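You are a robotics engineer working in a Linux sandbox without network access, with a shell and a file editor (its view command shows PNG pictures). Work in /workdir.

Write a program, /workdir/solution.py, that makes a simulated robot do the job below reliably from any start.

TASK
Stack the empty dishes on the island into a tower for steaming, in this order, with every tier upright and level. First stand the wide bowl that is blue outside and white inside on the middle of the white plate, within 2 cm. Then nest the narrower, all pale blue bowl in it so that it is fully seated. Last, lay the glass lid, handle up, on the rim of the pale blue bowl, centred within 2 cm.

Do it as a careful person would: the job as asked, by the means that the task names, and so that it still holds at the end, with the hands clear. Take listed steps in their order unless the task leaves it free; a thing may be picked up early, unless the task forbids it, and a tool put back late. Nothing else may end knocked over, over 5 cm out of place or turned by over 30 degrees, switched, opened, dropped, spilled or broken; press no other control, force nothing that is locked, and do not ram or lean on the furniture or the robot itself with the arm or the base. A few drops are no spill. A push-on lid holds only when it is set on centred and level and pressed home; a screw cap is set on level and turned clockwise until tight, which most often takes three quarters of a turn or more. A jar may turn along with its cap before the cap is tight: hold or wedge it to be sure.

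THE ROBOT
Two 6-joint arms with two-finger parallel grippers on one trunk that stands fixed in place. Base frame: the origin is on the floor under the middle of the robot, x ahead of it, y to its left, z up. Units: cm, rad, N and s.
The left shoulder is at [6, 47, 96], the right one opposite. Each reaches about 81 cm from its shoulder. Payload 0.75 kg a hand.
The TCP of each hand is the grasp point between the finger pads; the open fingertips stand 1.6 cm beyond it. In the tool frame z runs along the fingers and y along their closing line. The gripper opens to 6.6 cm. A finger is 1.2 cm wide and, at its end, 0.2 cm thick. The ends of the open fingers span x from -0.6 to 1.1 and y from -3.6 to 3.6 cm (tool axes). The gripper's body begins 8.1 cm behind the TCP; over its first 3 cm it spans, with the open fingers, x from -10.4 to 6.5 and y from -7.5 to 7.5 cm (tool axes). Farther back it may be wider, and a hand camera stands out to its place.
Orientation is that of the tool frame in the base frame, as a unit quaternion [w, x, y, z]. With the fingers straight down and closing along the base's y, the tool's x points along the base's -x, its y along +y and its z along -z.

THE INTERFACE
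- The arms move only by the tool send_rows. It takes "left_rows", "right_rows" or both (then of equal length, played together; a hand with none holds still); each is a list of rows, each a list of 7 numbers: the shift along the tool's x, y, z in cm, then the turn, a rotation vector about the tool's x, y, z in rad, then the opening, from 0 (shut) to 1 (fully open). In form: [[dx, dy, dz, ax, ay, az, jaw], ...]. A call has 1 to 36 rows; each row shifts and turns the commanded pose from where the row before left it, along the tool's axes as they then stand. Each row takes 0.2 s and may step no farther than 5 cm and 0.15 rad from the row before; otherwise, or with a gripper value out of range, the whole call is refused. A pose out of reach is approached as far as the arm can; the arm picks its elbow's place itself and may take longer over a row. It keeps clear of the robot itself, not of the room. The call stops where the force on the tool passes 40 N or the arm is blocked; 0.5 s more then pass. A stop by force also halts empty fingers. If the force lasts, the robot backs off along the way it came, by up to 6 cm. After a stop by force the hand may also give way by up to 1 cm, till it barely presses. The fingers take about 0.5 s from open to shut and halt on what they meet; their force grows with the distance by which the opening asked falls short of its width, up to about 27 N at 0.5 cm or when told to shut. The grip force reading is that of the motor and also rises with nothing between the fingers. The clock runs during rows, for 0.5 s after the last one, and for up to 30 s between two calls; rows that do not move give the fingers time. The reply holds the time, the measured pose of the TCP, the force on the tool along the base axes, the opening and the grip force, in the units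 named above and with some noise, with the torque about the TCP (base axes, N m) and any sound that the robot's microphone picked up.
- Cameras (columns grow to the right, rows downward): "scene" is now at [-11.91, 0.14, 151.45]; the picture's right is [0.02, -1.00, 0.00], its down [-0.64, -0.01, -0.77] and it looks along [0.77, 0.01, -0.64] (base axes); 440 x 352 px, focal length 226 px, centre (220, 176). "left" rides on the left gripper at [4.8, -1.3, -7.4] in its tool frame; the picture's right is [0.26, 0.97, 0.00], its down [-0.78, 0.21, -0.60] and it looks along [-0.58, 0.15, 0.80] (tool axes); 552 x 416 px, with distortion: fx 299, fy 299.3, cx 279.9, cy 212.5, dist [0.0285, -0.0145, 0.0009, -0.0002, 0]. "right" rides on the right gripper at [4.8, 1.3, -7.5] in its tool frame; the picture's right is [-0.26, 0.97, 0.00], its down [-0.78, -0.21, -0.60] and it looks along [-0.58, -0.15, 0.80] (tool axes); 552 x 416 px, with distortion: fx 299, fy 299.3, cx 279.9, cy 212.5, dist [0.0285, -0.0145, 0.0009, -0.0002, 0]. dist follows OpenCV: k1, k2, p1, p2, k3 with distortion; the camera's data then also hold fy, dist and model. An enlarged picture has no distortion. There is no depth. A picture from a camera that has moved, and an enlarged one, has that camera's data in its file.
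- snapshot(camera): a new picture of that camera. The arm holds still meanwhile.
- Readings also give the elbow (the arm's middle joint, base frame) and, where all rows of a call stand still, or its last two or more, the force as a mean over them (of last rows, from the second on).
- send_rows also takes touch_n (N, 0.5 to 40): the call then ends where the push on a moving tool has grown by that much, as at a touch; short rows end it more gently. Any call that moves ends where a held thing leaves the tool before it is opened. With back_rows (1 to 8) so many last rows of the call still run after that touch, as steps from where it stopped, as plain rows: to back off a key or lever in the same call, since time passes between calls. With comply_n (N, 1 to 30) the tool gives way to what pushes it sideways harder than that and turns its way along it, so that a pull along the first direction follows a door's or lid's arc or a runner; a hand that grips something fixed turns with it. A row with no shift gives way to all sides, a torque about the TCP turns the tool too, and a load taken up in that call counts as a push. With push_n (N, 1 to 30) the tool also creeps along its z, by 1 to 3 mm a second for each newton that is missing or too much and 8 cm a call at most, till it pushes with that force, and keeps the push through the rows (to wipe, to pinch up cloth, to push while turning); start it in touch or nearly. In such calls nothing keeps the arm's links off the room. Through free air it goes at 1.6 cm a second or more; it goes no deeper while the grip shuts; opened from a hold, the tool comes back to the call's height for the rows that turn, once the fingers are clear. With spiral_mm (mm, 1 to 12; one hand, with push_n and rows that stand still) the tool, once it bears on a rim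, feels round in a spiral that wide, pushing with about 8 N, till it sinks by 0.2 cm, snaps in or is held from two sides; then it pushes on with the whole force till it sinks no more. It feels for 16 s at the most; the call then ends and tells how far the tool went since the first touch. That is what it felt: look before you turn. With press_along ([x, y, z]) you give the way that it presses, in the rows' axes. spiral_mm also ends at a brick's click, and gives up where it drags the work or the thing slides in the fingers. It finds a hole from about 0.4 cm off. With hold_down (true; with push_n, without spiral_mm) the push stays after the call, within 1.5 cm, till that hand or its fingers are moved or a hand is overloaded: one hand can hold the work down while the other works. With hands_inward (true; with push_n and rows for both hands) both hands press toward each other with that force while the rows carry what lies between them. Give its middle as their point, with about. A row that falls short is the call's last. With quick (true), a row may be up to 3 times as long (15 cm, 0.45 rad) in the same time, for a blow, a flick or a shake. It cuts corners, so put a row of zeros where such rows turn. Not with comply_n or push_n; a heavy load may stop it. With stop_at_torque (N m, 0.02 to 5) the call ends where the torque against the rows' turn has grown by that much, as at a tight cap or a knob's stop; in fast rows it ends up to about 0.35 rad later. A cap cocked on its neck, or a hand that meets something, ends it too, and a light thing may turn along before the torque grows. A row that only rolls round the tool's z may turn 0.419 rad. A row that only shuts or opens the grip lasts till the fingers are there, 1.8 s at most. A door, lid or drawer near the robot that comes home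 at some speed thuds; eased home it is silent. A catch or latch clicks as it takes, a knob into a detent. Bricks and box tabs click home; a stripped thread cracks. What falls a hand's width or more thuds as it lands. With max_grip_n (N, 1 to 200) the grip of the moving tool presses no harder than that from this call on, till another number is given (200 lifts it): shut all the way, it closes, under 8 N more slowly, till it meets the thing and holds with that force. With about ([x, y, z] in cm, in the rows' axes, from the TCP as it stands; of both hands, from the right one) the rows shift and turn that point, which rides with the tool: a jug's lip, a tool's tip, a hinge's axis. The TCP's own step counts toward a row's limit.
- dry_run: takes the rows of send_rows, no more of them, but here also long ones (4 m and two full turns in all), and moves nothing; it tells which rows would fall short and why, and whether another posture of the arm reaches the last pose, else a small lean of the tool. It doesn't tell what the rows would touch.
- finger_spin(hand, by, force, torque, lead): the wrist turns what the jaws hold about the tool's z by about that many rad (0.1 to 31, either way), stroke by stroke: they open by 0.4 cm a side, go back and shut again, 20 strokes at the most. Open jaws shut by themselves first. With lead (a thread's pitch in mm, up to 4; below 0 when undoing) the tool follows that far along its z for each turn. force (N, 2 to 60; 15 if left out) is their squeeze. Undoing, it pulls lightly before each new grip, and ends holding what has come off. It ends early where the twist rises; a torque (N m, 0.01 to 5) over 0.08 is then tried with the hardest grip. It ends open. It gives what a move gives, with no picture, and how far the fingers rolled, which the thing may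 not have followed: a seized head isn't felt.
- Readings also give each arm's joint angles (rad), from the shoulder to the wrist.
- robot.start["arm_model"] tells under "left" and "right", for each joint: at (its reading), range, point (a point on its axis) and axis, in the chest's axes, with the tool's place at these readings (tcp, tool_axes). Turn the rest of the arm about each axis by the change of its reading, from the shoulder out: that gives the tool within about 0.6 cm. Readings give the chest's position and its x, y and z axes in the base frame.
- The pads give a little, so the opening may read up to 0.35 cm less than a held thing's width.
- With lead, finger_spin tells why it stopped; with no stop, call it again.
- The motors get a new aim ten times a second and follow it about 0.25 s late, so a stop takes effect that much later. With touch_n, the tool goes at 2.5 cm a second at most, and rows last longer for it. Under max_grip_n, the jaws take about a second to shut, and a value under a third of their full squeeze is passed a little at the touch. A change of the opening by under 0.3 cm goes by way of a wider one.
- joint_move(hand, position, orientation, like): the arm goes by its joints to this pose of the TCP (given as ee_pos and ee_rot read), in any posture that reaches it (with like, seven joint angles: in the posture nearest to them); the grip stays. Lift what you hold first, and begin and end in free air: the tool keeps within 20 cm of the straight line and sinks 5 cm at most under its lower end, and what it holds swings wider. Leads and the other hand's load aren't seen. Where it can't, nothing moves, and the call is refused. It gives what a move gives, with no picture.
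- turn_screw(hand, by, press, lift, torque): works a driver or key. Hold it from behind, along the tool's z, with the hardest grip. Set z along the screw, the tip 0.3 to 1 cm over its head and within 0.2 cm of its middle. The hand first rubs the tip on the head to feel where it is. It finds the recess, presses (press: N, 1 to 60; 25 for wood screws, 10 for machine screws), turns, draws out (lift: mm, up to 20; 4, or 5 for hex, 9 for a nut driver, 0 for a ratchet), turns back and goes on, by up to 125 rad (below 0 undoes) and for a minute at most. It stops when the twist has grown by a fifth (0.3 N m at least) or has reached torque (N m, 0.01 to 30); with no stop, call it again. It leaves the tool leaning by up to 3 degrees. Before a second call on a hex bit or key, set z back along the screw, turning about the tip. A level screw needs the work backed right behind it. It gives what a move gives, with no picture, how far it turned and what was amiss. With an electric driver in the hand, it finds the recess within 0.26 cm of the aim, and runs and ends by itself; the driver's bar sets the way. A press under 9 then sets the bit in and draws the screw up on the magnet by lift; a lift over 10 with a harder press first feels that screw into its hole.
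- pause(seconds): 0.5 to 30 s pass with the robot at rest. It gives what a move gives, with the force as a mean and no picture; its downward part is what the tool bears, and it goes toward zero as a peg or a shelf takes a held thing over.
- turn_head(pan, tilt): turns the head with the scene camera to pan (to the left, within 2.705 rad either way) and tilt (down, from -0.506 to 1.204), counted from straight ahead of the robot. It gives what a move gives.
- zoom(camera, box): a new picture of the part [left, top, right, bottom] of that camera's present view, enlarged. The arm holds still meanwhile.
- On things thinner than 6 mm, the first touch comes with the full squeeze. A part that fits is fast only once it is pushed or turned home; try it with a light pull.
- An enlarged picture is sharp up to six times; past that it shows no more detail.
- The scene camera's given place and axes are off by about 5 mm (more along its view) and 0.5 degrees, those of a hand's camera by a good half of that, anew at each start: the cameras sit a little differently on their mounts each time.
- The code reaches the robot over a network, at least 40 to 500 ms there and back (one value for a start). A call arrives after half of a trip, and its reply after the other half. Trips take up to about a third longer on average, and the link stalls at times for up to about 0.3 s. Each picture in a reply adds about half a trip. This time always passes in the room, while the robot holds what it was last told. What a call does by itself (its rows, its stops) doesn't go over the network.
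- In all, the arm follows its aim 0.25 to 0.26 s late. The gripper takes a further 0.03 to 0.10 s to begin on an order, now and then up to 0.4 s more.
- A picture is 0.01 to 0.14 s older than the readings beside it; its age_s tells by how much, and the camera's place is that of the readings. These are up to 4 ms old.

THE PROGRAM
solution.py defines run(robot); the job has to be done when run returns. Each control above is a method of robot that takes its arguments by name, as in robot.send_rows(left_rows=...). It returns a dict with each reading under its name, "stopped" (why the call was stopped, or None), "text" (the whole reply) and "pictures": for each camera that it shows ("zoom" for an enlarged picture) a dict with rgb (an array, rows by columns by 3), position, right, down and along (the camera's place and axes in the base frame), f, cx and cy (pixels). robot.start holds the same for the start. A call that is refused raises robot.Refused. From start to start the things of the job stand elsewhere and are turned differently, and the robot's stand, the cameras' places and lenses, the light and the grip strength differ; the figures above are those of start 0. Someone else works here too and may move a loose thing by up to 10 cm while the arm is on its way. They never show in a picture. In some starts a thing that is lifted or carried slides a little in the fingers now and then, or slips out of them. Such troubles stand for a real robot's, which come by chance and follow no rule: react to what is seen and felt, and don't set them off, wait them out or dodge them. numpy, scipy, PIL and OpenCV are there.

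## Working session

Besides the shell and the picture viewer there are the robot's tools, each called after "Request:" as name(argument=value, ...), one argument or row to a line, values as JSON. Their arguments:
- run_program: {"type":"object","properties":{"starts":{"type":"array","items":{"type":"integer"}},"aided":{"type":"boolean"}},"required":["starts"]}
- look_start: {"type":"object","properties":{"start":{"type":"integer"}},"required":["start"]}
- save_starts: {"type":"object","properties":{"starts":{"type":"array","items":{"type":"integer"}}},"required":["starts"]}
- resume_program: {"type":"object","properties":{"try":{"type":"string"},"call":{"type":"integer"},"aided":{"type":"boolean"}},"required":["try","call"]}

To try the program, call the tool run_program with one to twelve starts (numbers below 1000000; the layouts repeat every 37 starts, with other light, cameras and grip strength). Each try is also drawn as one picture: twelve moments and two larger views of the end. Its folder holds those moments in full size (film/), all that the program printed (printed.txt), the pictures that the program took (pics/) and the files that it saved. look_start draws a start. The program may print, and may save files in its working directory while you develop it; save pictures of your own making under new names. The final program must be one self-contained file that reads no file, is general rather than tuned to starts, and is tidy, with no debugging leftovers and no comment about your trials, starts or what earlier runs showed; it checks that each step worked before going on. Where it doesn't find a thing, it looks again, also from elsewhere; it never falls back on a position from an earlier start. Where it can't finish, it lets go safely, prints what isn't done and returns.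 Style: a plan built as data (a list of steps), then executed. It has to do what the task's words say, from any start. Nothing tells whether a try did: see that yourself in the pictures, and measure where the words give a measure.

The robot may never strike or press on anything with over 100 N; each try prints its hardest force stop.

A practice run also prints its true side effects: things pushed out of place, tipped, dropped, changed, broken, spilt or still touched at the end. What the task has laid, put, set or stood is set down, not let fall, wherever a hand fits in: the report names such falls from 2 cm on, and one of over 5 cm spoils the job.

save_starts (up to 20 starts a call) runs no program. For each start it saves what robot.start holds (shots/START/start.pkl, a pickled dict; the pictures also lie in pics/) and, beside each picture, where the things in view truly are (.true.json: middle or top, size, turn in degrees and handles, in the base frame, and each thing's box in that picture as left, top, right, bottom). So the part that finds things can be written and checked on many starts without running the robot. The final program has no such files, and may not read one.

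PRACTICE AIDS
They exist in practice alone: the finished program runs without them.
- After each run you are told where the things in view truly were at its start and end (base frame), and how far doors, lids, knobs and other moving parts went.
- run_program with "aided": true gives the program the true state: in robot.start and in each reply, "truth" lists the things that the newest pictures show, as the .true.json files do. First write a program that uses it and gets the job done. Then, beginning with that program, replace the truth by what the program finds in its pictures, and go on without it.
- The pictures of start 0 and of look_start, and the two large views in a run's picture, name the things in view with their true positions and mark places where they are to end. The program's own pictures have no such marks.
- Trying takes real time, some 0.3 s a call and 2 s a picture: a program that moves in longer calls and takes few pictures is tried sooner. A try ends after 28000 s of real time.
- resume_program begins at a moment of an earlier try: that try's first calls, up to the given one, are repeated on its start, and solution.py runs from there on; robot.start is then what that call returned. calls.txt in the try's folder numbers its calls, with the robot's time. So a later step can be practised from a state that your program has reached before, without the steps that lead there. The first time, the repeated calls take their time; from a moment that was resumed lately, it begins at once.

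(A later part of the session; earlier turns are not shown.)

```bash
cd /workdir/dev; cat p7_task.py
```

```text
# ---------------------------------------------------------------------------- keeping track of the dishes

CLEAR = 0.55                   # support at which a fit is believed
CLEAR_COVERED = 0.42           # the same for a dish under others
LEVEL = np.radians(4.0)
TIPPED = np.radians(55.0)
BETWEEN_BOWLS = 2.4            # opening at which a finger fits between the nested bowls

# How far a dish may be from a guess: shifted in x, y, z and tilted about its own x, y.
RESTING = (1.3, 1.3, 0.0, 0.06, 0.06)
ASKEW = (2.0, 2.0, 1.5, 0.25, 0.25)
LYING = (2.0, 2.0, 0.2, 0.04, 0.2)
HELD = (0.8, 0.8, 0.6, 0.13, 0.13)
FROM_HAND = (1.0, 1.0, 0.8, 0.07, 0.07)


class Mishap(Exception):
    """Something did not go as planned."""


def expect(condition, otherwise):
    if not condition:
        raise Mishap(otherwise)


def park(arm):
    arm.opening = FULL_OPENING
    expect(arm.travel(arm.home), f"the {arm.side} arm cannot be parked")


class Kitchen:
    """The arms, the head camera and where the dishes were last seen."""

    def __init__(self, robot):
        self.arms = [Arm(robot, "left"), Arm(robot, "right")]
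        self.head = HeadCamera(robot)
        self.where = {}
        self.fixtures = {}
        self.fallen = set()

    def others(self, dish):
        return {other: pose for other, pose in self.where.items() if other is not dish}

    def obstacles(self, dish=None):
        return {**self.others(dish), **self.fixtures}

    def load_on(self, dish):
        """The dishes that rest in or on a dish, from the bottom up."""
        return [other for other in DISHES[DISHES.index(dish) + 1:] if dish in self.where and other in self.where
                and gap(self.where[other].p, self.where[dish].p) < dish.radius - 2]

    def room(self, dish, pose):
        """How far the middle of a dish at a pose is from the nearest other dish."""
        return min([np.inf] + [gap(dish.middle(pose), at.p) - other.radius for other, at in self.others(dish).items()])

    def resting(self, dish, point):
        """The upright pose of a dish over a point, on the counter or on the lower tiers that are there."""
        heights = [pose.p[2] + other.seat for other, pose in self.where.items()
                   if other in DISHES[:DISHES.index(dish)] and gap(pose.p, point) < other.radius - 2]
        return upright(flat(point) + max(heights, default=COUNTER_Z) * UP)

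    def fit(self, view, dish, guess, spread, pivot=None):
        """Fits a dish to a view, and once more if it lies far from the guess."""
        middles, radii = map(np.concatenate, zip(*(arm.balls(arm.pose, arm.width) for arm in self.arms)))
        apart = np.linalg.norm(middles - view.eye, axis=1) > radii + 1.5
        covers = (middles[apart], radii[apart]), self.others(dish).items()
        fit = fit_dish(view, dish, guess, spread, pivot, *covers)
        if np.linalg.norm(fit.pose.p - guess.p) > 1.0 or fit.support < CLEAR:
            fit = best_fit([fit, fit_dish(view, dish, fit.pose, spread, pivot, *covers)])
        return fit

    def fit_free(self, view, dish, guess):
        """The best fit near a guess of a dish that bears nothing: upright, askew on another dish, or on its side."""
        def doubtful(fit):
            return fit.support < dish.clear + 0.1 or fit.pose.tilt > LEVEL

        middle = dish.middle(guess)
        fit = self.fit(view, dish, self.resting(dish, middle), RESTING)
        if doubtful(fit) and guess.tilt < TIPPED and self.room(dish, guess) < dish.radius:
            askew = self.fit(view, dish, guess, ASKEW, middle)
            if askew.support > fit.support + 0.05 and askew.pose.p[2] > COUNTER_Z - 0.7:
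                fit = askew
        if doubtful(fit) and dish.on_side:
            lying = best_fit(self.fit(view, dish, pose, LYING, dish.middle(pose)) for pose in dish.lying(middle))
            fit = best_fit([fit, self.fit(view, dish, self.resting(dish, dish.middle(lying.pose)), RESTING)])
            # Seen from its foot, a bowl on its side has much the outline of a standing one.
            if lying.support > fit.support + 0.18 and self.room(dish, lying.pose) > 2.0:
                fit = lying
        return fit

    def confirm(self, dish, guess):
        """Looks for a resting dish near a guess and notes its pose; False if it is not there."""
        view = self.head.look(dish.middle(guess))
        if self.load_on(dish):
            fit = self.fit(view, dish, self.resting(dish, guess.p), RESTING)
            found = fit.support > CLEAR_COVERED
        else:
            fit = self.fit_free(view, dish, guess)
            found = fit.support > dish.clear and looks_like(view, dish, fit.pose, self.others(dish).items())
        if found:
            self.where[dish] = fit.pose if fit.pose.tilt > LEVEL else self.squared(dish, fit.pose)
        return found

    def squared(self, dish, pose):
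        """The upright resting pose with the same middle of the rim."""
        return self.resting(dish, pose.above(dish.bulk[0][1]))

    def viewpoints(self):
        """Maps of the counter: from the head as it is and turned to the sides, then from the hands held over it."""
        yield self.head.map()
        for y in (25.0, -25.0, 0.0):
            self.head.face(np.array([50.0, y, COUNTER_Z]))
            yield self.head.map(y)
        for inward in (0.35, 0.8):
            for arm in self.arms:
                middle = flat(arm.shoulder) + 55 * heading(-inward * np.sign(arm.shoulder[1])) + COUNTER_Z * UP
                arm.travel(look_pose(arm, middle, outward_axes(arm, middle, 0.25), 42.0))
                view = arm.view()
                park(arm)
                yield CounterMap([view])

    def guesses(self, counter, dish):
        """Poses that a map of the counter suggests for a dish, the likeliest first."""
        rims = counter.rims(dish)
        coloured = [pose for pose in rims if any(looks_like(view, dish, pose) for view in counter.views)]
        lying = counter.pale_patches() if dish is PALE else []
        stacked = [self.resting(dish, pose.p) for pose in self.where.values()]
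        return coloured[:3] + lying[:3] + stacked + [pose for pose in rims if self.room(dish, pose) > 0][:2]

    def take_stock(self):
        """Finds every dish again where it was, or else searches for it."""
        for dish in [dish for dish in DISHES if dish in self.where and not self.confirm(dish, self.where[dish])]:
            del self.where[dish]
        viewpoints = self.viewpoints()
        while missing := [dish for dish in DISHES if dish not in self.where]:
            counter = next(viewpoints, None)
            expect(counter, "cannot find the " + " or the ".join(dish.name for dish in missing))
            for dish in missing:
                for guess in self.guesses(counter, dish):
                    if self.confirm(dish, guess):
                        break

    def level_head(self):
        """Corrects the head camera's given height by how large the dishes on the counter look."""
        fits = [self.fit(self.head.look(dish.middle(pose)), dish, pose, (1.5, 1.5, 1.5, 0, 0))
                for dish, pose in self.where.items()]
        rises = [fit.pose.p[2] - pose.p[2] for fit, pose in zip(fits, self.where.values()) if fit.support > CLEAR]
        self.head.shift -= np.mean(rises or [0.0]) * UP

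    def plan(self, dish, start, end, arms=None):
        """The easiest Carry or None. A lid that lies far out is taken with the fingertips."""
        task = arms or self.arms, dish, start, end, self.obstacles(dish), self.head.eye
        carry = plan_carry(*task)
        if dish is LID and (not carry or carry.arm.lever(carry.start @ carry.grip, start.p) > EASY_LEVER + 4):
            return plan_carry(*task, short=1.0) or carry
        return carry

    def plan_aside(self, dish, end):
        """The easiest Carry to a bare spot of the counter from which the dish can go on to `end`, and both ways' cost."""
        spots = [spot for spot in self.head.map().free_spots(dish, self.where[dish])
                 if all(gap(spot, pose.p) > other.radius + dish.radius_below(other.height) + 2.5
                        for other, pose in self.others(dish).items())]
        tried, best = [], (None, np.inf)
        for spot in sorted(spots, key=lambda spot: max(gap(spot, arm.shoulder) for arm in self.arms)):
            if len(tried) < (8 if best[0] else 24) and all(gap(spot, other) > 3.5 for other in tried):
                tried.append(spot)
                there = self.plan(dish, self.where[dish], upright(spot))
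                on = there and self.plan(dish, upright(spot), end)
                if on and there.cost + on.cost < best[1]:
                    best = there, there.cost + on.cost
        return best


# ---------------------------------------------------------------------------- moving one dish

class Transfer:
    """Takes a dish along a Carry, onto a base or (without one) onto the counter, and watches it on the way."""

    def __init__(self, kitchen, dish, carry, base, fussy):
        self.kitchen, self.dish, self.carry, self.base, self.fussy = kitchen, dish, carry, base, fussy
        self.arm, self.where = carry.arm, kitchen.where
        self.grip = carry.grip
        self.offset = np.zeros(3)
        self.troubles = (Mishap, self.arm.robot.Refused)

    def run(self):
        try:
            for step in (self.align, self.take, self.draw_in, self.try_hold, self.lift, self.bring, self.set_down):
                step()
        except self.troubles as trouble:
            print(f"{self.dish.name}: {trouble}")
            if self.arm.holding:
                self.put_back()
            elif (self.arm.pose @ self.carry.grip.inverse()).p[2] > self.seat[2] + 4 and self.arm.opening == 0:
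                self.kitchen.fallen.add(self.dish)
        self.let_go()

    @property
    def held(self):
        """Pose of the dish in the hand."""
        return self.arm.pose @ self.grip.inverse()

    def check_unmoved(self):
        """Makes sure that the dish still stands where the hand is going, and follows it if it has shifted a little."""
        was = self.where[self.dish]
        fit = self.kitchen.fit(self.kitchen.head.look(self.dish.middle(was)), self.dish, was, (1, 1, 0, 0, 0))
        if fit.count > 60:
            expect(fit.support > CLEAR and gap(fit.pose.p, was.p) < 1.1, "it has been moved")
            self.where[self.dish] = fit.pose
            self.carry.start = Pose(fit.pose.p, self.carry.start.R)

    def align(self):
        """Looks at the dish from the hand, to learn where the hand truly is."""
        arm, dish = self.arm, self.dish
        for look in plan_looks(arm, dish, self.carry.start @ self.grip, self.kitchen.obstacles())[:9:3]:
            expect(arm.travel(look), "the arm was stopped on its way")
            view = arm.view()
            self.check_unmoved()
            seen = self.kitchen.fit(view, dish, self.where[dish], FROM_HAND, arm.pose.p)
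            if seen.support > CLEAR + 0.05:
                arm.calibrate(seen.pose, self.where[dish], dish.pinch[1])
                self.carry = self.kitchen.plan(dish, self.where[dish], self.carry.end, [arm]) or self.carry
                self.grip = self.carry.grip
                return
        raise Mishap("the hand's camera does not see it")

    def take(self):
        arm = self.arm

        def above(distance):
            return backed_off(arm, self.dish, self.carry.start, self.grip, distance)

        nested = self.dish is PALE and self.kitchen.room(PALE, self.carry.start) < 0
        arm.opening = BETWEEN_BOWLS if nested else self.dish.wide_open
        expect(arm.travel(above(STANDOFF)) and arm.reach(above(STANDOFF), within=0.4), "the hand cannot get above it")
        self.check_unmoved()
        expect(arm.move(above(1.5), 0.8) and arm.reach(above(0.0), 0.6), "the fingers cannot get round it")
        short = (arm.pose.p - above(0.0).p) @ way_out(self.dish, self.carry.start)
        if short > HELD_BACK:
            self.grip = self.carry.grip = self.carry.start.inverse() @ above(short + 0.35)
        self.check_unmoved()
        arm.reach(above(0.0), 0.6, within=0.4)
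        arm.open_to(0.0)
        expect(self.dish.width[0] < arm.width < self.dish.width[1], "the fingers have no proper hold of it")

    def go(self, tcp, step, within=0.3):
        """Moves the held dish."""
        arrived = self.arm.reach(tcp, step, within)
        if self.arm.holding:
            self.where[self.dish] = self.held
        expect(self.arm.holding, "it slipped out of the fingers")
        expect(arrived, "the arm was stopped while carrying it")

    def watch(self, lower=0.0):
        """Measures how the dish sits in the fingers, and again while that keeps changing."""
        kitchen, dish = self.kitchen, self.dish
        for _ in range(4):
            guess = self.held
            view = kitchen.head.look(dish.middle(guess) - lower * UP)
            fit = kitchen.fit(view, dish, guess, HELD, self.arm.pose.p)
            if fit.support < CLEAR + 0.2:
                fit = best_fit([fit, kitchen.fit(view, dish, guess, ASKEW, self.arm.pose.p)])
            if fit.support > CLEAR:
                self.where[dish] = fit.pose
                self.grip = fit.pose.inverse() @ self.arm.pose
                if np.linalg.norm(fit.pose.p - guess.p) < 1.0:
                    break
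            elif fit.count < 60:
                break
            self.arm.rest()
        expect(fit.support > CLEAR or fit.count < 60, "it is not in the hand as it should be")
        return view

    def watch_base(self, view):
        """Follows the base; the tiers above the wide bowl move with that."""
        tier = WIDE if self.base is PALE else self.base
        was = self.where[tier]
        fit = self.kitchen.fit(view, tier, was, (1, 1, 0, 0, 0))
        if fit.count > 30:
            expect(fit.support > CLEAR_COVERED and gap(fit.pose.p, was.p) < 3, f"the {tier.name} has been moved")
            for dish in {tier, self.base}:
                self.where[dish] = self.where[dish].shifted(fit.pose.p - was.p)

    def aim(self, pose):
        """TCP pose that brings the dish to a pose, or to one as near to it in yaw and tilt as the arm reaches."""
        yaws, tilts, ways = (grid.ravel() for grid in np.meshgrid(np.linspace(-0.7, 0.7, 15), (0.0, 0.05, 0.1, 0.15), YAWS[::4]))
        poses = Pose(pose.p, turn(tilts[:, None] * heading(ways)) @ pose.spun(yaws).R)
        cost = 2 * np.abs(yaws) + 35 * tilts + station_cost(self.arm, self.dish, self.grip, poses, self.dish.loose + 0.9,
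                                                            self.kitchen.obstacles(self.dish), self.kitchen.head.eye, 1.0, 0.22, -0.7)
        expect(np.isfinite(cost.min()), "its place is out of reach")
        return (poses @ self.grip)[cost.argmin()]

    @property
    def seat(self):
        """Where the foot is to stand."""
        return self.where[self.base].above(self.base.seat) if self.base else self.carry.end.p

    def over_seat(self, height):
        return self.arm.raised(self.aim(Pose(self.seat - self.offset, self.carry.end.R)), height * UP)

    def draw_in(self):
        """Slides a dish that stands too far out to be lifted a little nearer along the counter."""
        arm, start = self.arm, self.carry.start
        excess = arm.lever(arm.pose, start.p) - EASY_LEVER
        way = min(1.3 * excess, 5.0) * unit(flat(arm.shoulder - start.p))
        if excess > 0.5 and self.kitchen.room(self.dish, start.shifted(way)) > self.dish.radius + 0.5:
            self.carry.start = start.shifted(way)
            self.go(arm.pose.shifted(way), 0.5, within=1.0)

    def try_hold(self):
        """Lifts the dish a little, and checks that it has not slid toward the fingertips."""
        self.go(self.arm.raised(self.arm.pose, 3.5 * UP), 0.8, within=1.0)
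        self.watch()
        slid = self.grip.above(1.0)[2] - self.carry.grip.above(1.0)[2]
        expect(slid < 1.0 or not self.fussy, "it has slid in the fingers")

    def lift(self):
        """Raises the dish to its carrying height, turning the hand so that it hangs level unless it lay on its side."""
        for _ in range(2):
            tilt = self.held.tilt
            level = Pose(self.arm.pose.p, (self.held.levelled() @ self.grip).R)
            if tilt > TIPPED or not np.isfinite(self.arm.strain(level)):
                level = self.arm.pose
            foot = (level @ self.grip.inverse()).p
            self.go(self.arm.raised(level, max(self.carry.height - foot[2], 0) * UP), 1.0, within=0.6)
            if not 2 * LEVEL < tilt < TIPPED:
                break
            self.watch()

    def bring(self):
        """Carries the dish to just above its place."""
        height = self.carry.height - self.seat[2]
        self.go(self.over_seat(height), 1.5, within=0.6)
        for _ in range(3):
            view = self.watch(lower=height / 2)
            if self.base:
                self.watch_base(view)
            tcp = self.over_seat(height)
            if np.linalg.norm((tcp @ self.grip.inverse()).p - self.held.p) < 0.8:
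                break
            self.go(tcp, 1.0, within=0.4)

    def press(self):
        """Lowers the dish until it bears on its seat."""
        seated = self.over_seat(0.0)
        for depth in (0.3, 0.9, 1.5, 2.1):
            height = self.arm.pose.p[2]
            self.arm.move(seated.shifted(-depth * UP), 0.4, pressing=True)
            if depth > 0.3 and height - self.arm.pose.p[2] < 0.25 or self.arm.pose.p[2] < seated.p[2] - 0.9:
                break

    def set_down(self):
        """Stands the dish on its seat, and once more if it comes to stand off the middle; a nested bowl centres itself."""
        for _ in range(3):
            self.go(self.over_seat(1.8), 0.8)
            self.watch()
            self.go(self.over_seat(1.5), 0.6, within=0.2)
            self.press()
            self.where[self.dish] = down = self.held.shifted((self.seat - self.held.p) * UP)
            fit = self.kitchen.fit(self.kitchen.head.look(self.dish.middle(down)), self.dish, down,
                                   (0.8, 0.8, 0.0, 0.08, 0.08))
            miss = flat(fit.pose.p - self.seat)
            if not (self.arm.holding and self.base in (PLATE, PALE) and fit.support > CLEAR and np.linalg.norm(miss) > 0.8):
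                break
            self.offset += 0.7 * miss
        self.kitchen.fallen.discard(self.dish)

    def put_back(self):
        """Stands the held dish where it came from; failing that, lowers it where it is."""
        place = self.kitchen.resting(self.dish, self.dish.middle(self.carry.start)).p
        self.base, self.carry.end, self.offset = None, Pose(place, self.carry.start.levelled().R), np.zeros(3)
        try:
            if gap(self.held.p, self.seat) > 3.0 or self.held.tilt > TIPPED:
                self.lift()
                self.bring()
            self.set_down()
        except self.troubles:
            if self.arm.holding:
                drop = self.held.p[2] - self.kitchen.resting(self.dish, self.held.p).p[2]
                self.arm.move(self.arm.pose.shifted(-(drop + 0.5) * UP), 0.5, pressing=True)

    def let_go(self):
        """Eases off, opens the fingers, draws them out along the wall and parks the arm."""
        arm = self.arm
        if arm.opening == 0:
            arm.move(arm.pose)
            arm.open_to(min(arm.width + self.dish.loose, FULL_OPENING))
        start, out = arm.pose, way_out(self.dish, self.held if self.held.tilt > TIPPED else self.held.levelled())
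        for distance in (1.5, 3.5, STANDOFF):
            arm.move(arm.raised(start, distance * out), 0.7)
        park(arm)


# ---------------------------------------------------------------------------- the job

ATTEMPTS = 12
BASES = {WIDE: PLATE, PALE: WIDE, LID: PALE}


def park_arms(kitchen):
    for arm in kitchen.arms:
        park(arm)


def find_dishes(kitchen):
    kitchen.take_stock()
    kitchen.level_head()
    kitchen.take_stock()


def find_hob(kitchen):
    kitchen.fixtures[HOB] = upright(kitchen.head.map().hob_corner())


def sits(kitchen, dish, within):
    pose = kitchen.where[dish]
    return gap(pose.p, kitchen.where[BASES[dish]].p) < within and pose.tilt < LEVEL


def next_transfer(kitchen, dish, fussy):
    """The Transfer that brings a dish nearer to its base.

    What lies in the way is put aside first. The dish goes by way of the counter if it lies on its side,
    or if one arm does not easily reach both places.
    """
    base = BASES[dish]
    in_the_way = [other for other in kitchen.load_on(base) + kitchen.load_on(dish) if other is not dish]
    moved = max(in_the_way, key=DISHES.index, default=dish)
    end = kitchen.resting(moved, kitchen.where[base].p)
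    carry = None if in_the_way or kitchen.where[dish].tilt > TIPPED else kitchen.plan(dish, kitchen.where[dish], end)
    aside, cost = kitchen.plan_aside(moved, end) if carry is None or carry.cost > 3.5 else (None, np.inf)
    if carry and carry.cost < cost + 1.0:
        return Transfer(kitchen, dish, carry, base, fussy)
    expect(aside, f"no arm can take the {moved.name} where it has to go")
    return Transfer(kitchen, moved, aside, None, fussy)


def stack(kitchen, top):
    """Builds the tower up to a dish, and sets again any tier that is off centre, not level, or fell into place."""
    for attempt in range(ATTEMPTS + 1):
        fussy = attempt < 5
        amiss = [dish for dish in DISHES[1:DISHES.index(top) + 1]
                 if not sits(kitchen, dish, 1.2 if fussy and dish is top else 1.8) or fussy and dish in kitchen.fallen]
        if not amiss:
            return
        expect(attempt < ATTEMPTS, f"the {amiss[0].name} does not come to sit level and centred")
        next_transfer(kitchen, amiss[0], fussy).run()
        kitchen.take_stock()


PLAN = [
    ("park the arms", park_arms),
    ("find the dishes", find_dishes),
    ("find the hob", find_hob),
    ("stand the wide bowl on the plate", stack, WIDE),
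    ("nest the pale bowl in the wide bowl", stack, PALE),
    ("lay the lid on the pale bowl", stack, LID),
]


def run(robot):
    kitchen = Kitchen(robot)
    for number, (title, step, *dishes) in enumerate(PLAN):
        try:
            step(kitchen, *dishes)
        except (Mishap, robot.Refused) as trouble:
            print(f"Stopped: {trouble}. Not done: {', '.join(title for title, *_ in PLAN[number:])}.")
            return
        print("Done:", title)
```

```bash
cd /workdir/dev; cat xspy.py xblind.py; cat q.py; awk 'length>120 {print FILENAME": "FNR": "length}' p1_geom.py p2_dishes.py p5_fit.py p6_search.py p3_arm.py p4_plan.py p7_task.py
```

```text
import pickle, sys, traceback
np.set_printoptions(precision=2, suppress=True, linewidth=200)
TRUE = {PLATE:'side plate', WIDE:'cereal bowl', PALE:'pale blue serving bowl', LID:'saucepan lid'}
K4 = {d:n[:4] for d,n in TRUE.items()}
class Spy:
    tr=None; rel=None; t0=0; was=None; n0=0
    def __init__(s, robot):
        s.robot=robot; s.start=robot.start; s.Refused=robot.Refused; s.T={}; s.log=[]; s.last=robot.start; s.n=0; s.tag=''; s.out=open('log.txt','w'); s.stops=0; s.note(robot.start)
    def note(s, r):
        for t in r.get('truth') or []:
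            if 'centre' in t: s.T[t['name']] = t
        if 'left_ee_pos' in r: s.last = r
        t=getattr(s,'tr',None)
        if t and 'left_ee_pos' in r and s.T and t.arm.opening==0 and s.tag[:4] not in('take','let_','alig'):
            old=t.arm.reading; t.arm.reading=r; rel=t.arm.pose.inverse().points(s.mid(t.dish)[None])[0]; w=t.arm.width; t.arm.reading=old
            if s.rel is not None and np.linalg.norm(rel-s.rel)>0.7 and s.tag[:5]!='press': s.say('  SLID',s.tag,(rel-s.rel).round(1),'h %.1f'%(s.foot(t.dish)[2]-91.4),'t',s.tilt(t.dish),'w',w,'since %.1fs'%(r['t']-s.t0))
            s.rel=rel
        else: s.rel=None; s.t0=s.last['t']
        if t and 'left_ee_pos' in r and s.T:
            now=(s.foot(t.dish), np.array(r[t.arm.side+'_ee_pos']), r[t.arm.side+'_width'], Rotation.from_quat(np.roll(r[t.arm.side+'_ee_rot'],-1)).as_matrix())
            if s.tag[:4]=='let_' and s.was is not None and gap(now[0],s.was[0])>0.5: s.say('  DRAG',s.tag,'call',s.n-s.n0,(now[0]-s.was[0]).round(1),'hand',(now[1]-s.was[1]).round(1),'w',s.was[2],now[2],'y',now[3][:,1].round(1),'z',now[3][:,2].round(1),'F',r[t.arm.side+'_ft_force'])
            s.was=now
        if r.get('stopped'): s.say('  STOP', s.tag, r['stopped'][:30] if 'force' in r['stopped'] else r['stopped'])
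        elif 'left_ee_pos' in r and s.n:
            extra=[l for l in r['text'].split('\n') if not l.startswith(('t:','left_','right_','chest','head pan','left joints allow','right joints allow','stops so far','truth'))]
            if extra: s.say('TEXT', extra)
        for cam, pic in r.get('pictures', {}).items():
            pic=dict(pic); pic['rgb']=cv2.imencode('.png', pic['rgb'])[1]
            s.log.append(dict(tag=s.tag, cam=cam, n=s.n, pic=pic, T=dict(s.T), r={k:v for k,v in s.last.items() if k not in ('pictures','text','truth','arm_model')}))
        return r
    def say(s, *a): print(s.n, '%.0fs'%s.last['t'], *a, file=s.out, flush=True)
    def __getattr__(s, name):
        def call(**kw):
            s.n += 1
            return s.note(getattr(s.robot, name)(**kw))
        return call
    def mid(s, d): return np.array(s.T[TRUE[d]]['centre'], float) if TRUE[d] in s.T else np.full(3,np.nan)
    def foot(s, d): return s.mid(d) - d.height/2*UP
    def tilt(s, d): return s.T.get(TRUE[d],{}).get('tilt')
    def tell(s): return ' '.join(f"{K4[d]}{s.foot(d)}t{s.tilt(d)}" for d in DISHES)
SPY=None
def wrap(cls, name, after, before=None):
    f=getattr(cls,name)
    def g(self,*a,**k):
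        if before: before(self,*a)
        r=f(self,*a,**k); after(self,r,*a); return r
    setattr(cls,name,g)
def _fit(k,r,view,d,guess,spread,*a):
    SPY.log[-1].setdefault('fits',[]).append((K4[d],r.pose.p,r.pose.R,r.support,r.count,view.eye,view.axes))
    SPY.fits.append('%s%.2f/%d'%(K4[d][0].upper() if d is not LID else 'L',r.support,r.count))
wrap(Kitchen,'fit',_fit)
def fits():
    o=' '.join(SPY.fits); SPY.fits=[]; return o
def stepinfo(name):
    def before(t,*a): SPY.tag=name+'_'+K4[t.dish]; SPY.tr=t; SPY.n0=SPY.n
    def after(t,r,*a):
        b=SPY; d=t.dish; ex=''
        if name=='align': ex='%s cost %.1f lean %.0f bend %.2f>%.2f/L%.0f>%.0f bias %s'%(t.arm.side,t.carry.cost,np.degrees(np.arcsin(t.grip.R[1,2])),-t.arm.joints(t.carry.start@t.grip)[2],-t.arm.joints(t.carry.end@t.grip)[2],t.arm.lever(t.carry.start@t.grip,t.carry.start.p),t.arm.lever(t.carry.end@t.grip,t.carry.end.p),np.degrees(t.arm.bias).round(1))
        elif name=='take': ex='w %.2f moved %s t%s'%(t.arm.width,b.foot(d)-b.at,b.tilt(d))
        else: ex='w %.2f true-seat %s t%s est %s t%.0f'%(t.arm.width,b.foot(d)-(b.foot(t.base)+t.base.seat*UP if t.base else t.seat),b.tilt(d),t.where[d].above(d.height/2)-d.height/2*UP-t.seat,np.degrees(t.where[d].tilt))
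        if name=='align': b.at=b.foot(d)
        if name=='draw_in': ex+=' drawn %.1f'%gap(b.foot(d),b.at)
        if name in('lift','try_hold'): ex+=' slid %.1f'%(t.grip.above(1.0)[2]-t.carry.grip.above(1.0)[2])
        if name=='lift': ex+=' sag %.0f'%np.degrees(np.arccos(np.clip(t.grip.R[2]@t.carry.grip.R[2],-1,1)))
        b.say(' ',name.ljust(8),K4[d],ex,'|',fits())
    wrap(Transfer,name,after,before)
for n in ('align','take','draw_in','try_hold','lift','bring','press','set_down','put_back','let_go'): stepinfo(n)
wrap(Kitchen,'take_stock',lambda k,r: SPY.say('STOCK',' '.join('%s%s t%.0f/%s'%(K4[d],(p.p-SPY.foot(d) if SPY.T else p.p).round(1),np.degrees(p.tilt),SPY.tilt(d)) for d,p in k.where.items()),'|',fits()),lambda k: setattr(SPY,'tag','stock'))
wrap(Kitchen,'plan_aside',lambda k,r,*a: SPY.say('ASIDE',r[0] and r[0].end.p,r[1]))
def _mv(a,r,goal,*x):
    if SPY.res is not None: SPY.res.append((a.pose.p-goal.p).round(2))
wrap(Arm,'move',_mv)
def _rc(a,r,*x):
    if len(SPY.res)>2 and np.linalg.norm(SPY.res[-1])>0.35: SPY.say('  REACH',SPY.tag,*SPY.res,'F',a.reading[a.side+'_ft_force'])
    SPY.res=None
wrap(Arm,'reach',_rc,lambda *a: setattr(SPY,'res',[]))
Spy.res=None
_run=run
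def print(*a,file=None,**k):
    import builtins
    if file: builtins.print(*a,file=file,**k)
    else: SPY.say('>>',*a,'|',fits(),SPY.tell() if 'Done' not in a[0] else '')
def run(robot):
    global SPY
    SPY=Spy(robot); SPY.fits=[]
    try: _run(SPY); SPY.say('END',SPY.tell())
    except Exception: SPY.say('CRASH',traceback.format_exc()); raise
    finally: pickle.dump(SPY.log, open('log.pkl','wb'))


import itertools
_vp = Kitchen.viewpoints
Kitchen.viewpoints = lambda k: itertools.islice(_vp(k), 4, None)
wrap(Kitchen,'confirm',lambda k,ok,d,g: SPY.say('CONFIRM',K4[d],ok,(g.p-SPY.foot(d)).round(1),ok and (k.where[d].p-SPY.foot(d)).round(1),fits()[:30]))
PLAN[:] = [PLAN[0], ("blind", lambda k: k.take_stock())]
import sys,glob,re,collections,math
for d in sorted(sum([glob.glob('/workdir/runs/'+g) for g in sys.argv[1:]],[])):
    try: L=open(d+'/log.txt').read().split('\n')
    except Exception: continue
    out=[]; stops=collections.Counter(); n=0; slides=0; end=''; last=''
    for l in L:
        w=l.split()
        if len(w)<3: continue
        k=w[2]
        if k=='STOP': stops[w[3]]+=1
        elif k=='align': last='%s %s %s lean%s b%s'%(w[0],w[3],w[4][0],w[8],w[10]); n+=1
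        elif k=='SLID':
            if ' w 0.0 ' in l:
                if not out or 'OUT' not in out[-1]: out.append(w[0]+' OUT '+' '.join(w[3:]))
            else: slides+=1
        elif k=='END':
            P=[[float(x) for x in m.split()] for m in re.findall(r'\[(.*?)\]',l)]
            end='%s calls'%w[0]
            if P[0][0]==P[0][0]: end+=' off %s z %s t%s'%([round(math.dist(P[i][:2],P[i-1][:2]),1) for i in (1,2,3)],[p[2] for p in P[1:]],','.join(re.findall(r'\]t(\S+)',l)))
        elif k=='set_down':
            m=re.search(r'true-seat \[(.*?)\] t(\S*)',l); v=[float(x) for x in m[1].split()]
            if m[2]!='None' and int(m[2])<55 and (int(m[2])>4 or v[2]>0.6): out.append('%s set %s t%s'%(last,v,m[2]))
        elif k=='>>' and w[3] in('laying','found'): out.append(l[:60])
        elif k=='>>' and w[3]!='Done:':
            t=l[l.index('>>')+3:]; t,rest=t.split('|',1)
            if 'has been moved' in t and re.match(r' \w0\.[0-3]',rest): out.append(w[0]+' moved:'+t[:4])
            else: out.append('%s %s|%s'%(w[0],t,re.sub(' +',' ',rest)[:200]))
        elif k in('CRASH','TEXT','DRAG'): out.append(l[:250])
    print('==',d.split('/')[-1],end,'grips',n,'slides',slides,dict(stops) or '')
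    for o in out: print('   ',o)
p2_dishes.py: 95: 126
p5_fit.py: 78: 128
p5_fit.py: 84: 124
p5_fit.py: 117: 130
p6_search.py: 25: 121
p3_arm.py: 12: 121
p3_arm.py: 137: 125
p3_arm.py: 141: 126
p4_plan.py: 36: 124
p4_plan.py: 51: 124
p4_plan.py: 102: 121
p4_plan.py: 107: 126
p7_task.py: 161: 122
p7_task.py: 288: 129
p7_task.py: 290: 121
p7_task.py: 291: 134
p7_task.py: 355: 123
p7_task.py: 365: 124
```

```bash
cd /workdir/runs; ls -d 050*; for d in 050*; do echo $d; grep -v -E "^ *(send|move|reach)" $d/log.txt | cut -c1-170 | head -50; done | head -150
```

```text
050_start340
050_start347
050_start350
050_start359
050_start340
4 8s >> Done: park the arms |  
24 20s CONFIRM side True [4.1 3.2 0. ] [0.4 0.5 0. ] S1.00/143
25 20s CONFIRM cere False [11.4 24.9  0.6] False C0.34/237 C0.41/284
26 20s CONFIRM cere False [20.9 66.8  0. ] False C0.27/222
27 20s CONFIRM cere False [34.3 85.   0. ] False C0.27/179
28 20s CONFIRM pale False [  5.9 -12.1  -0. ] False P0.19/302 P0.24/250 P0.16/238 
29 20s CONFIRM pale False [  8.4 -12.8   3.5] False P0.11/282 P0.13/242 P0.10/159 
30 20s CONFIRM pale True [5.4 3.3 3.5] [ 0.2  0.4 -0. ] P0.15/285 P0.27/257 P0.19/165 
31 20s CONFIRM sauc False [37.  26.1  0. ] False L0.28/203
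32 20s CONFIRM sauc False [18.7 25.6  0. ] False L0.25/223
33 20s CONFIRM sauc False [35.3 11.8  0. ] False L0.20/203
34 20s CONFIRM sauc False [-17.2  23.6   0.6] False L0.26/318 L0.28/374
35 20s CONFIRM sauc False [-24.4  43.5   8.4] False L0.21/356 L0.34/330
36 20s CONFIRM sauc False [-2.8 68.8  0. ] False L0.27/272
37 20s CONFIRM sauc False [37.  26.1  0. ] False L0.25/204
43 36s CONFIRM cere False [11.4 24.9  0.6] False C0.33/236 C0.41/284
44 36s CONFIRM cere False [ 4.2 44.8  0. ] False C0.31/157 C0.42/165
45 36s CONFIRM cere False [21.7 -2.   0. ] False C0.22/216
46 36s CONFIRM cere False [33.7  4.7  0. ] False C0.31/186
47 36s CONFIRM sauc True [-1.9 -0.8  0. ] [0.6 0.5 0. ] L0.80/283
53 46s CONFIRM cere False [11.4 24.9  0.6] False C0.35/237 C0.43/282
54 46s CONFIRM cere False [ 4.2 44.8  0. ] False C0.32/162 C0.48/113
55 46s CONFIRM cere False [29.2  1.8  0. ] False C0.31/188 C0.66/227
56 46s CONFIRM cere False [ 26. -11.   0.] False C0.29/222 C0.28/228
57 46s CONFIRM cere False [24.8 -8.3  0. ] False C0.27/232 C0.28/228
63 55s CONFIRM cere False [11.4 24.9  0.6] False C0.34/236 C0.43/282
64 55s CONFIRM cere False [ 4.2 44.8  0. ] False C0.34/157 C0.34/144
65 55s CONFIRM cere False [29.2  1.8  0. ] False C0.30/193 C0.65/227
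66 55s CONFIRM cere False [41.2 66.   0. ] False C0.26/164
67 55s CONFIRM cere False [28.1 60.1  0. ] False C0.26/212
67 55s >> Stopped: cannot find the wide blue and white bowl. Not done: blind. |  side[43.2  5.  91.4]t0 cere[ 32.2 -19.4  91.4]t0 pale[36.2  25.   91.45]t0 sauc[ 60.8 -18
67 55s END side[43.2  5.  91.4]t0 cere[ 32.2 -19.4  91.4]t0 pale[36.2  25.   91.45]t0 sauc[ 60.8 -18.1  91.4]t0
050_start347
4 6s >> Done: park the arms |  
24 20s CONFIRM side True [-2.   0.3  0. ] [ 1.1 -0.7  0. ] S1.00/131
25 20s CONFIRM cere False [14.8 21.9  0.6] False C0.37/212 C0.42/240
26 20s CONFIRM cere False [39.5  9.2  0. ] False C0.22/173
27 20s CONFIRM cere False [14.6  9.4  0. ] False C0.15/226 C0.17/255
28 20s CONFIRM pale True [0.8 5.  3.5] [ 0.8 -0.3 -0. ] P0.87/288
29 20s CONFIRM sauc False [28.3  2.   0. ] False L0.22/212
30 20s CONFIRM sauc False [11.5 15.6  0. ] False L0.18/222 L0.18/284
31 20s CONFIRM sauc True [-5.   2.3  0. ] [ 0.2 -1.2  0. ] L0.14/285 L0.79/289
37 31s CONFIRM cere False [14.8 21.9  0.6] False C0.38/208 C0.43/241
38 31s CONFIRM cere False [ 7.5 42.3  0. ] False C0.46/160 C0.48/163
39 31s CONFIRM cere False [21.5  0.4  0. ] False C0.68/225
40 31s CONFIRM cere False [ 16.4 -24.4   0. ] False C0.34/232
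41 31s CONFIRM cere False [ 35.  -37.7   0. ] False C0.47/174
47 41s CONFIRM cere False [14.8 21.9  0.6] False C0.38/204 C0.42/240
48 41s CONFIRM cere False [ 7.5 42.3  0. ] False C0.48/157 C0.46/157
49 41s CONFIRM cere False [21.5  0.4  0. ] False C0.68/225
50 41s CONFIRM cere False [ 28.8 -25.9   0. ] False C0.36/192
51 41s CONFIRM cere False [ 25.2 -25.1   0. ] False C0.37/188
57 51s CONFIRM cere True [0.3 1.3 0. ] [ 0.7 -1.2  0. ] C0.89/277
57 51s STOCK side[ 1.1 -0.7  0. ] t0/0 pale[ 0.8 -0.3 -0. ] t0/0 sauc[ 0.2 -1.2  0. ] t0/0 cere[ 0.7 -1.2  0. ] t0/0 | 
57 51s >> Done: blind |  
57 51s END side[50.  20.4 91.4]t0 cere[36.3 -2.2 91.4]t0 pale[43.   40.4  91.45]t0 sauc[57.6 -0.6 91.4]t0
050_start350
4 5s >> Done: park the arms |  
24 20s CONFIRM side False [45.5 23.   0. ] False S0.19/86
25 20s CONFIRM side False [44.1 59.6  0. ] False S0.69/86
26 20s CONFIRM side False [21.7 68.5  0. ] False S0.38/113
27 20s CONFIRM cere False [47.8 86.   0. ] False C0.61/166
28 20s CONFIRM cere False [21.3 92.1  0. ] False C0.15/224
29 20s CONFIRM pale False [11.8  1.  -0. ] False P0.22/258 P0.18/212 P0.07/146 
30 20s CONFIRM pale False [39.3 34.9 -0. ] False P0.49/194 P0.27/199 P0.10/176 
31 20s CONFIRM pale False [38.1 -3.5 -0. ] False P0.14/203 P0.14/177 P0.02/123 
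32 20s CONFIRM sauc False [-8.1 88.5  0. ] False L0.16/274
33 20s CONFIRM sauc False [24.2 30.9  0. ] False L0.21/209
34 20s CONFIRM sauc False [29.1 26.1  0. ] False L0.35/204
35 20s CONFIRM sauc False [24.4 80.9  0. ] False L0.68/208
36 20s CONFIRM sauc False [-8.1 88.5  0. ] False L0.16/261
42 36s CONFIRM side True [-2.2 -1.5  0. ] [ 1.5 -0.   0. ] S0.89/141
43 36s CONFIRM cere False [14.6 29.5  0.6] False C0.37/225 C0.42/274
44 36s CONFIRM cere False [24.8  6.8  0. ] False C0.25/225
45 36s CONFIRM cere False [29.4 25.8  0. ] False C0.21/193 C0.19/245
46 36s CONFIRM pale False [  2.8 -22.9  -0. ] False P0.24/316 P0.38/351 P0.42/172 
47 36s CONFIRM pale False [  4.3 -26.3  -0. ] False P0.15/295 P0.21/283 P0.21/236 
48 36s CONFIRM pale False [  5.2 -17.9   3.5] False P0.29/270 P0.42/171 P0.42/168 
49 36s CONFIRM pale False [  8.5 -20.    0.6] False P0.33/262 P0.61/148 P0.39/171 
50 36s CONFIRM pale False [ 17. -42.  -0.] False P0.13/260 P0.21/154 P0.33/160 
51 36s CONFIRM pale False [  7.6 -50.   -0. ] False P0.30/296 P0.41/180 P0.48/183 
52 36s CONFIRM sauc True [-3.7 -1.3  0. ] [ 2.1 -0.5  0. ] L0.77/261
58 59s CONFIRM cere False [14.6 29.5  0.6] False C0.40/225 C0.42/274
59 59s CONFIRM cere False [36.2  6.5  0. ] False C0.32/187 C0.60/197
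60 59s CONFIRM cere False [22.2 20.6  0. ] False C0.16/217 C0.28/203
61 59s CONFIRM cere False [ 6.  50.3  0. ] False C0.44/266
62 59s CONFIRM pale True [-0.7  0.4 -0. ] [ 1.3  0.2 -0. ] P0.81/306
68 70s CONFIRM cere False [14.6 29.5  0.6] False C0.39/226 C0.42/275
69 70s CONFIRM cere False [36.2  6.5  0. ] False C0.27/193 C0.62/197
70 70s CONFIRM cere False [ 7.4 49.7  0. ] False C0.28/244 C0.36/126
71 70s CONFIRM cere False [37.8 67.2  0. ] False C0.14/177
72 70s CONFIRM cere False [24.8 76.5  0. ] False C0.23/207
72 70s >> Stopped: cannot find the wide blue and white bowl. Not done: blind. |  side[ 44.3 -15.   91.4]t0 cere[ 31.2 -44.5  91.4]t0 pale[37.3   5.   91.45]t0 sauc[ 65.3 
72 70s END side[ 44.3 -15.   91.4]t0 cere[ 31.2 -44.5  91.4]t0 pale[37.3   5.   91.45]t0 sauc[ 65.3 -37.5  91.4]t0
050_start359
4 6s >> Done: park the arms |  
24 17s CONFIRM side False [14.4  2.2  0. ] False S0.32/114
25 17s CONFIRM side False [-4.7 16.4  0. ] False S0.26/141
26 17s CONFIRM side False [17.2  0.1  0. ] False S0.32/114
27 17s CONFIRM cere False [ 3.9 41.8  0. ] False C0.42/228
28 17s CONFIRM cere False [ 7.1 42.2  0. ] False C0.46/233
29 17s CONFIRM pale True [-1.7  1.  -0. ] [-1.3  0.  -0. ] P0.92/278
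30 17s CONFIRM sauc False [-8.  39.2  0. ] False L0.24/145 L0.31/213
31 17s CONFIRM sauc False [11.1 20.5  0. ] False L0.21/253
32 17s CONFIRM sauc False [ 8.5 21.7  0. ] False L0.28/261
33 17s CONFIRM sauc False [-17.3  40.    8.4] False L0.24/304 L0.35/272
34 17s CONFIRM sauc False [-8.  39.2  0. ] False L0.26/159 L0.28/183
35 17s CONFIRM sauc False [-27.2  23.9   0. ] False L0.18/392
41 26s CONFIRM side False [  1.2 -21.5   0. ] False S0.36/132
42 26s CONFIRM side False [  3.3 -19.6   0. ] False S0.40/127
43 26s CONFIRM side False [ -8.9 -19.6   0. ] False S0.52/149
44 26s CONFIRM side False [-8.3 20.   0. ] False S0.23/115 S0.22/99
45 26s CONFIRM side False [  7.1 -22.4   0. ] False S0.45/128
46 26s CONFIRM side False [  1.2 -21.5   0. ] False S0.36/133
47 26s CONFIRM cere False [ 4.2 41.1  0. ] False C0.32/117 C0.45/153
48 26s CONFIRM cere True [-1.6 -0.5  0. ] [-1.1  0.1  0. ] C0.97/254
49 26s CONFIRM sauc True [-3.7 -0.8  0. ] [-1.4  0.1  0. ] L0.74/245
55 35s CONFIRM side True [-3.3  3.1  0. ] [-1.2  0.1  0. ] S1.00/138
55 35s STOCK pale[-1.3  0.  -0. ] t0/0 cere[-1.1  0.1  0. ] t0/0 sauc[-1.4  0.1  0. ] t0/0 side[-1.2  0.1  0. ] t0/0 | 
55 35s >> Done: blind |  
55 35s END side[65.   2.9 91.4]t0 cere[ 52.5 -18.2  91.4]t0 pale[58.   22.9  91.45]t0 sauc[ 74.  -17.1  91.4]t0
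```

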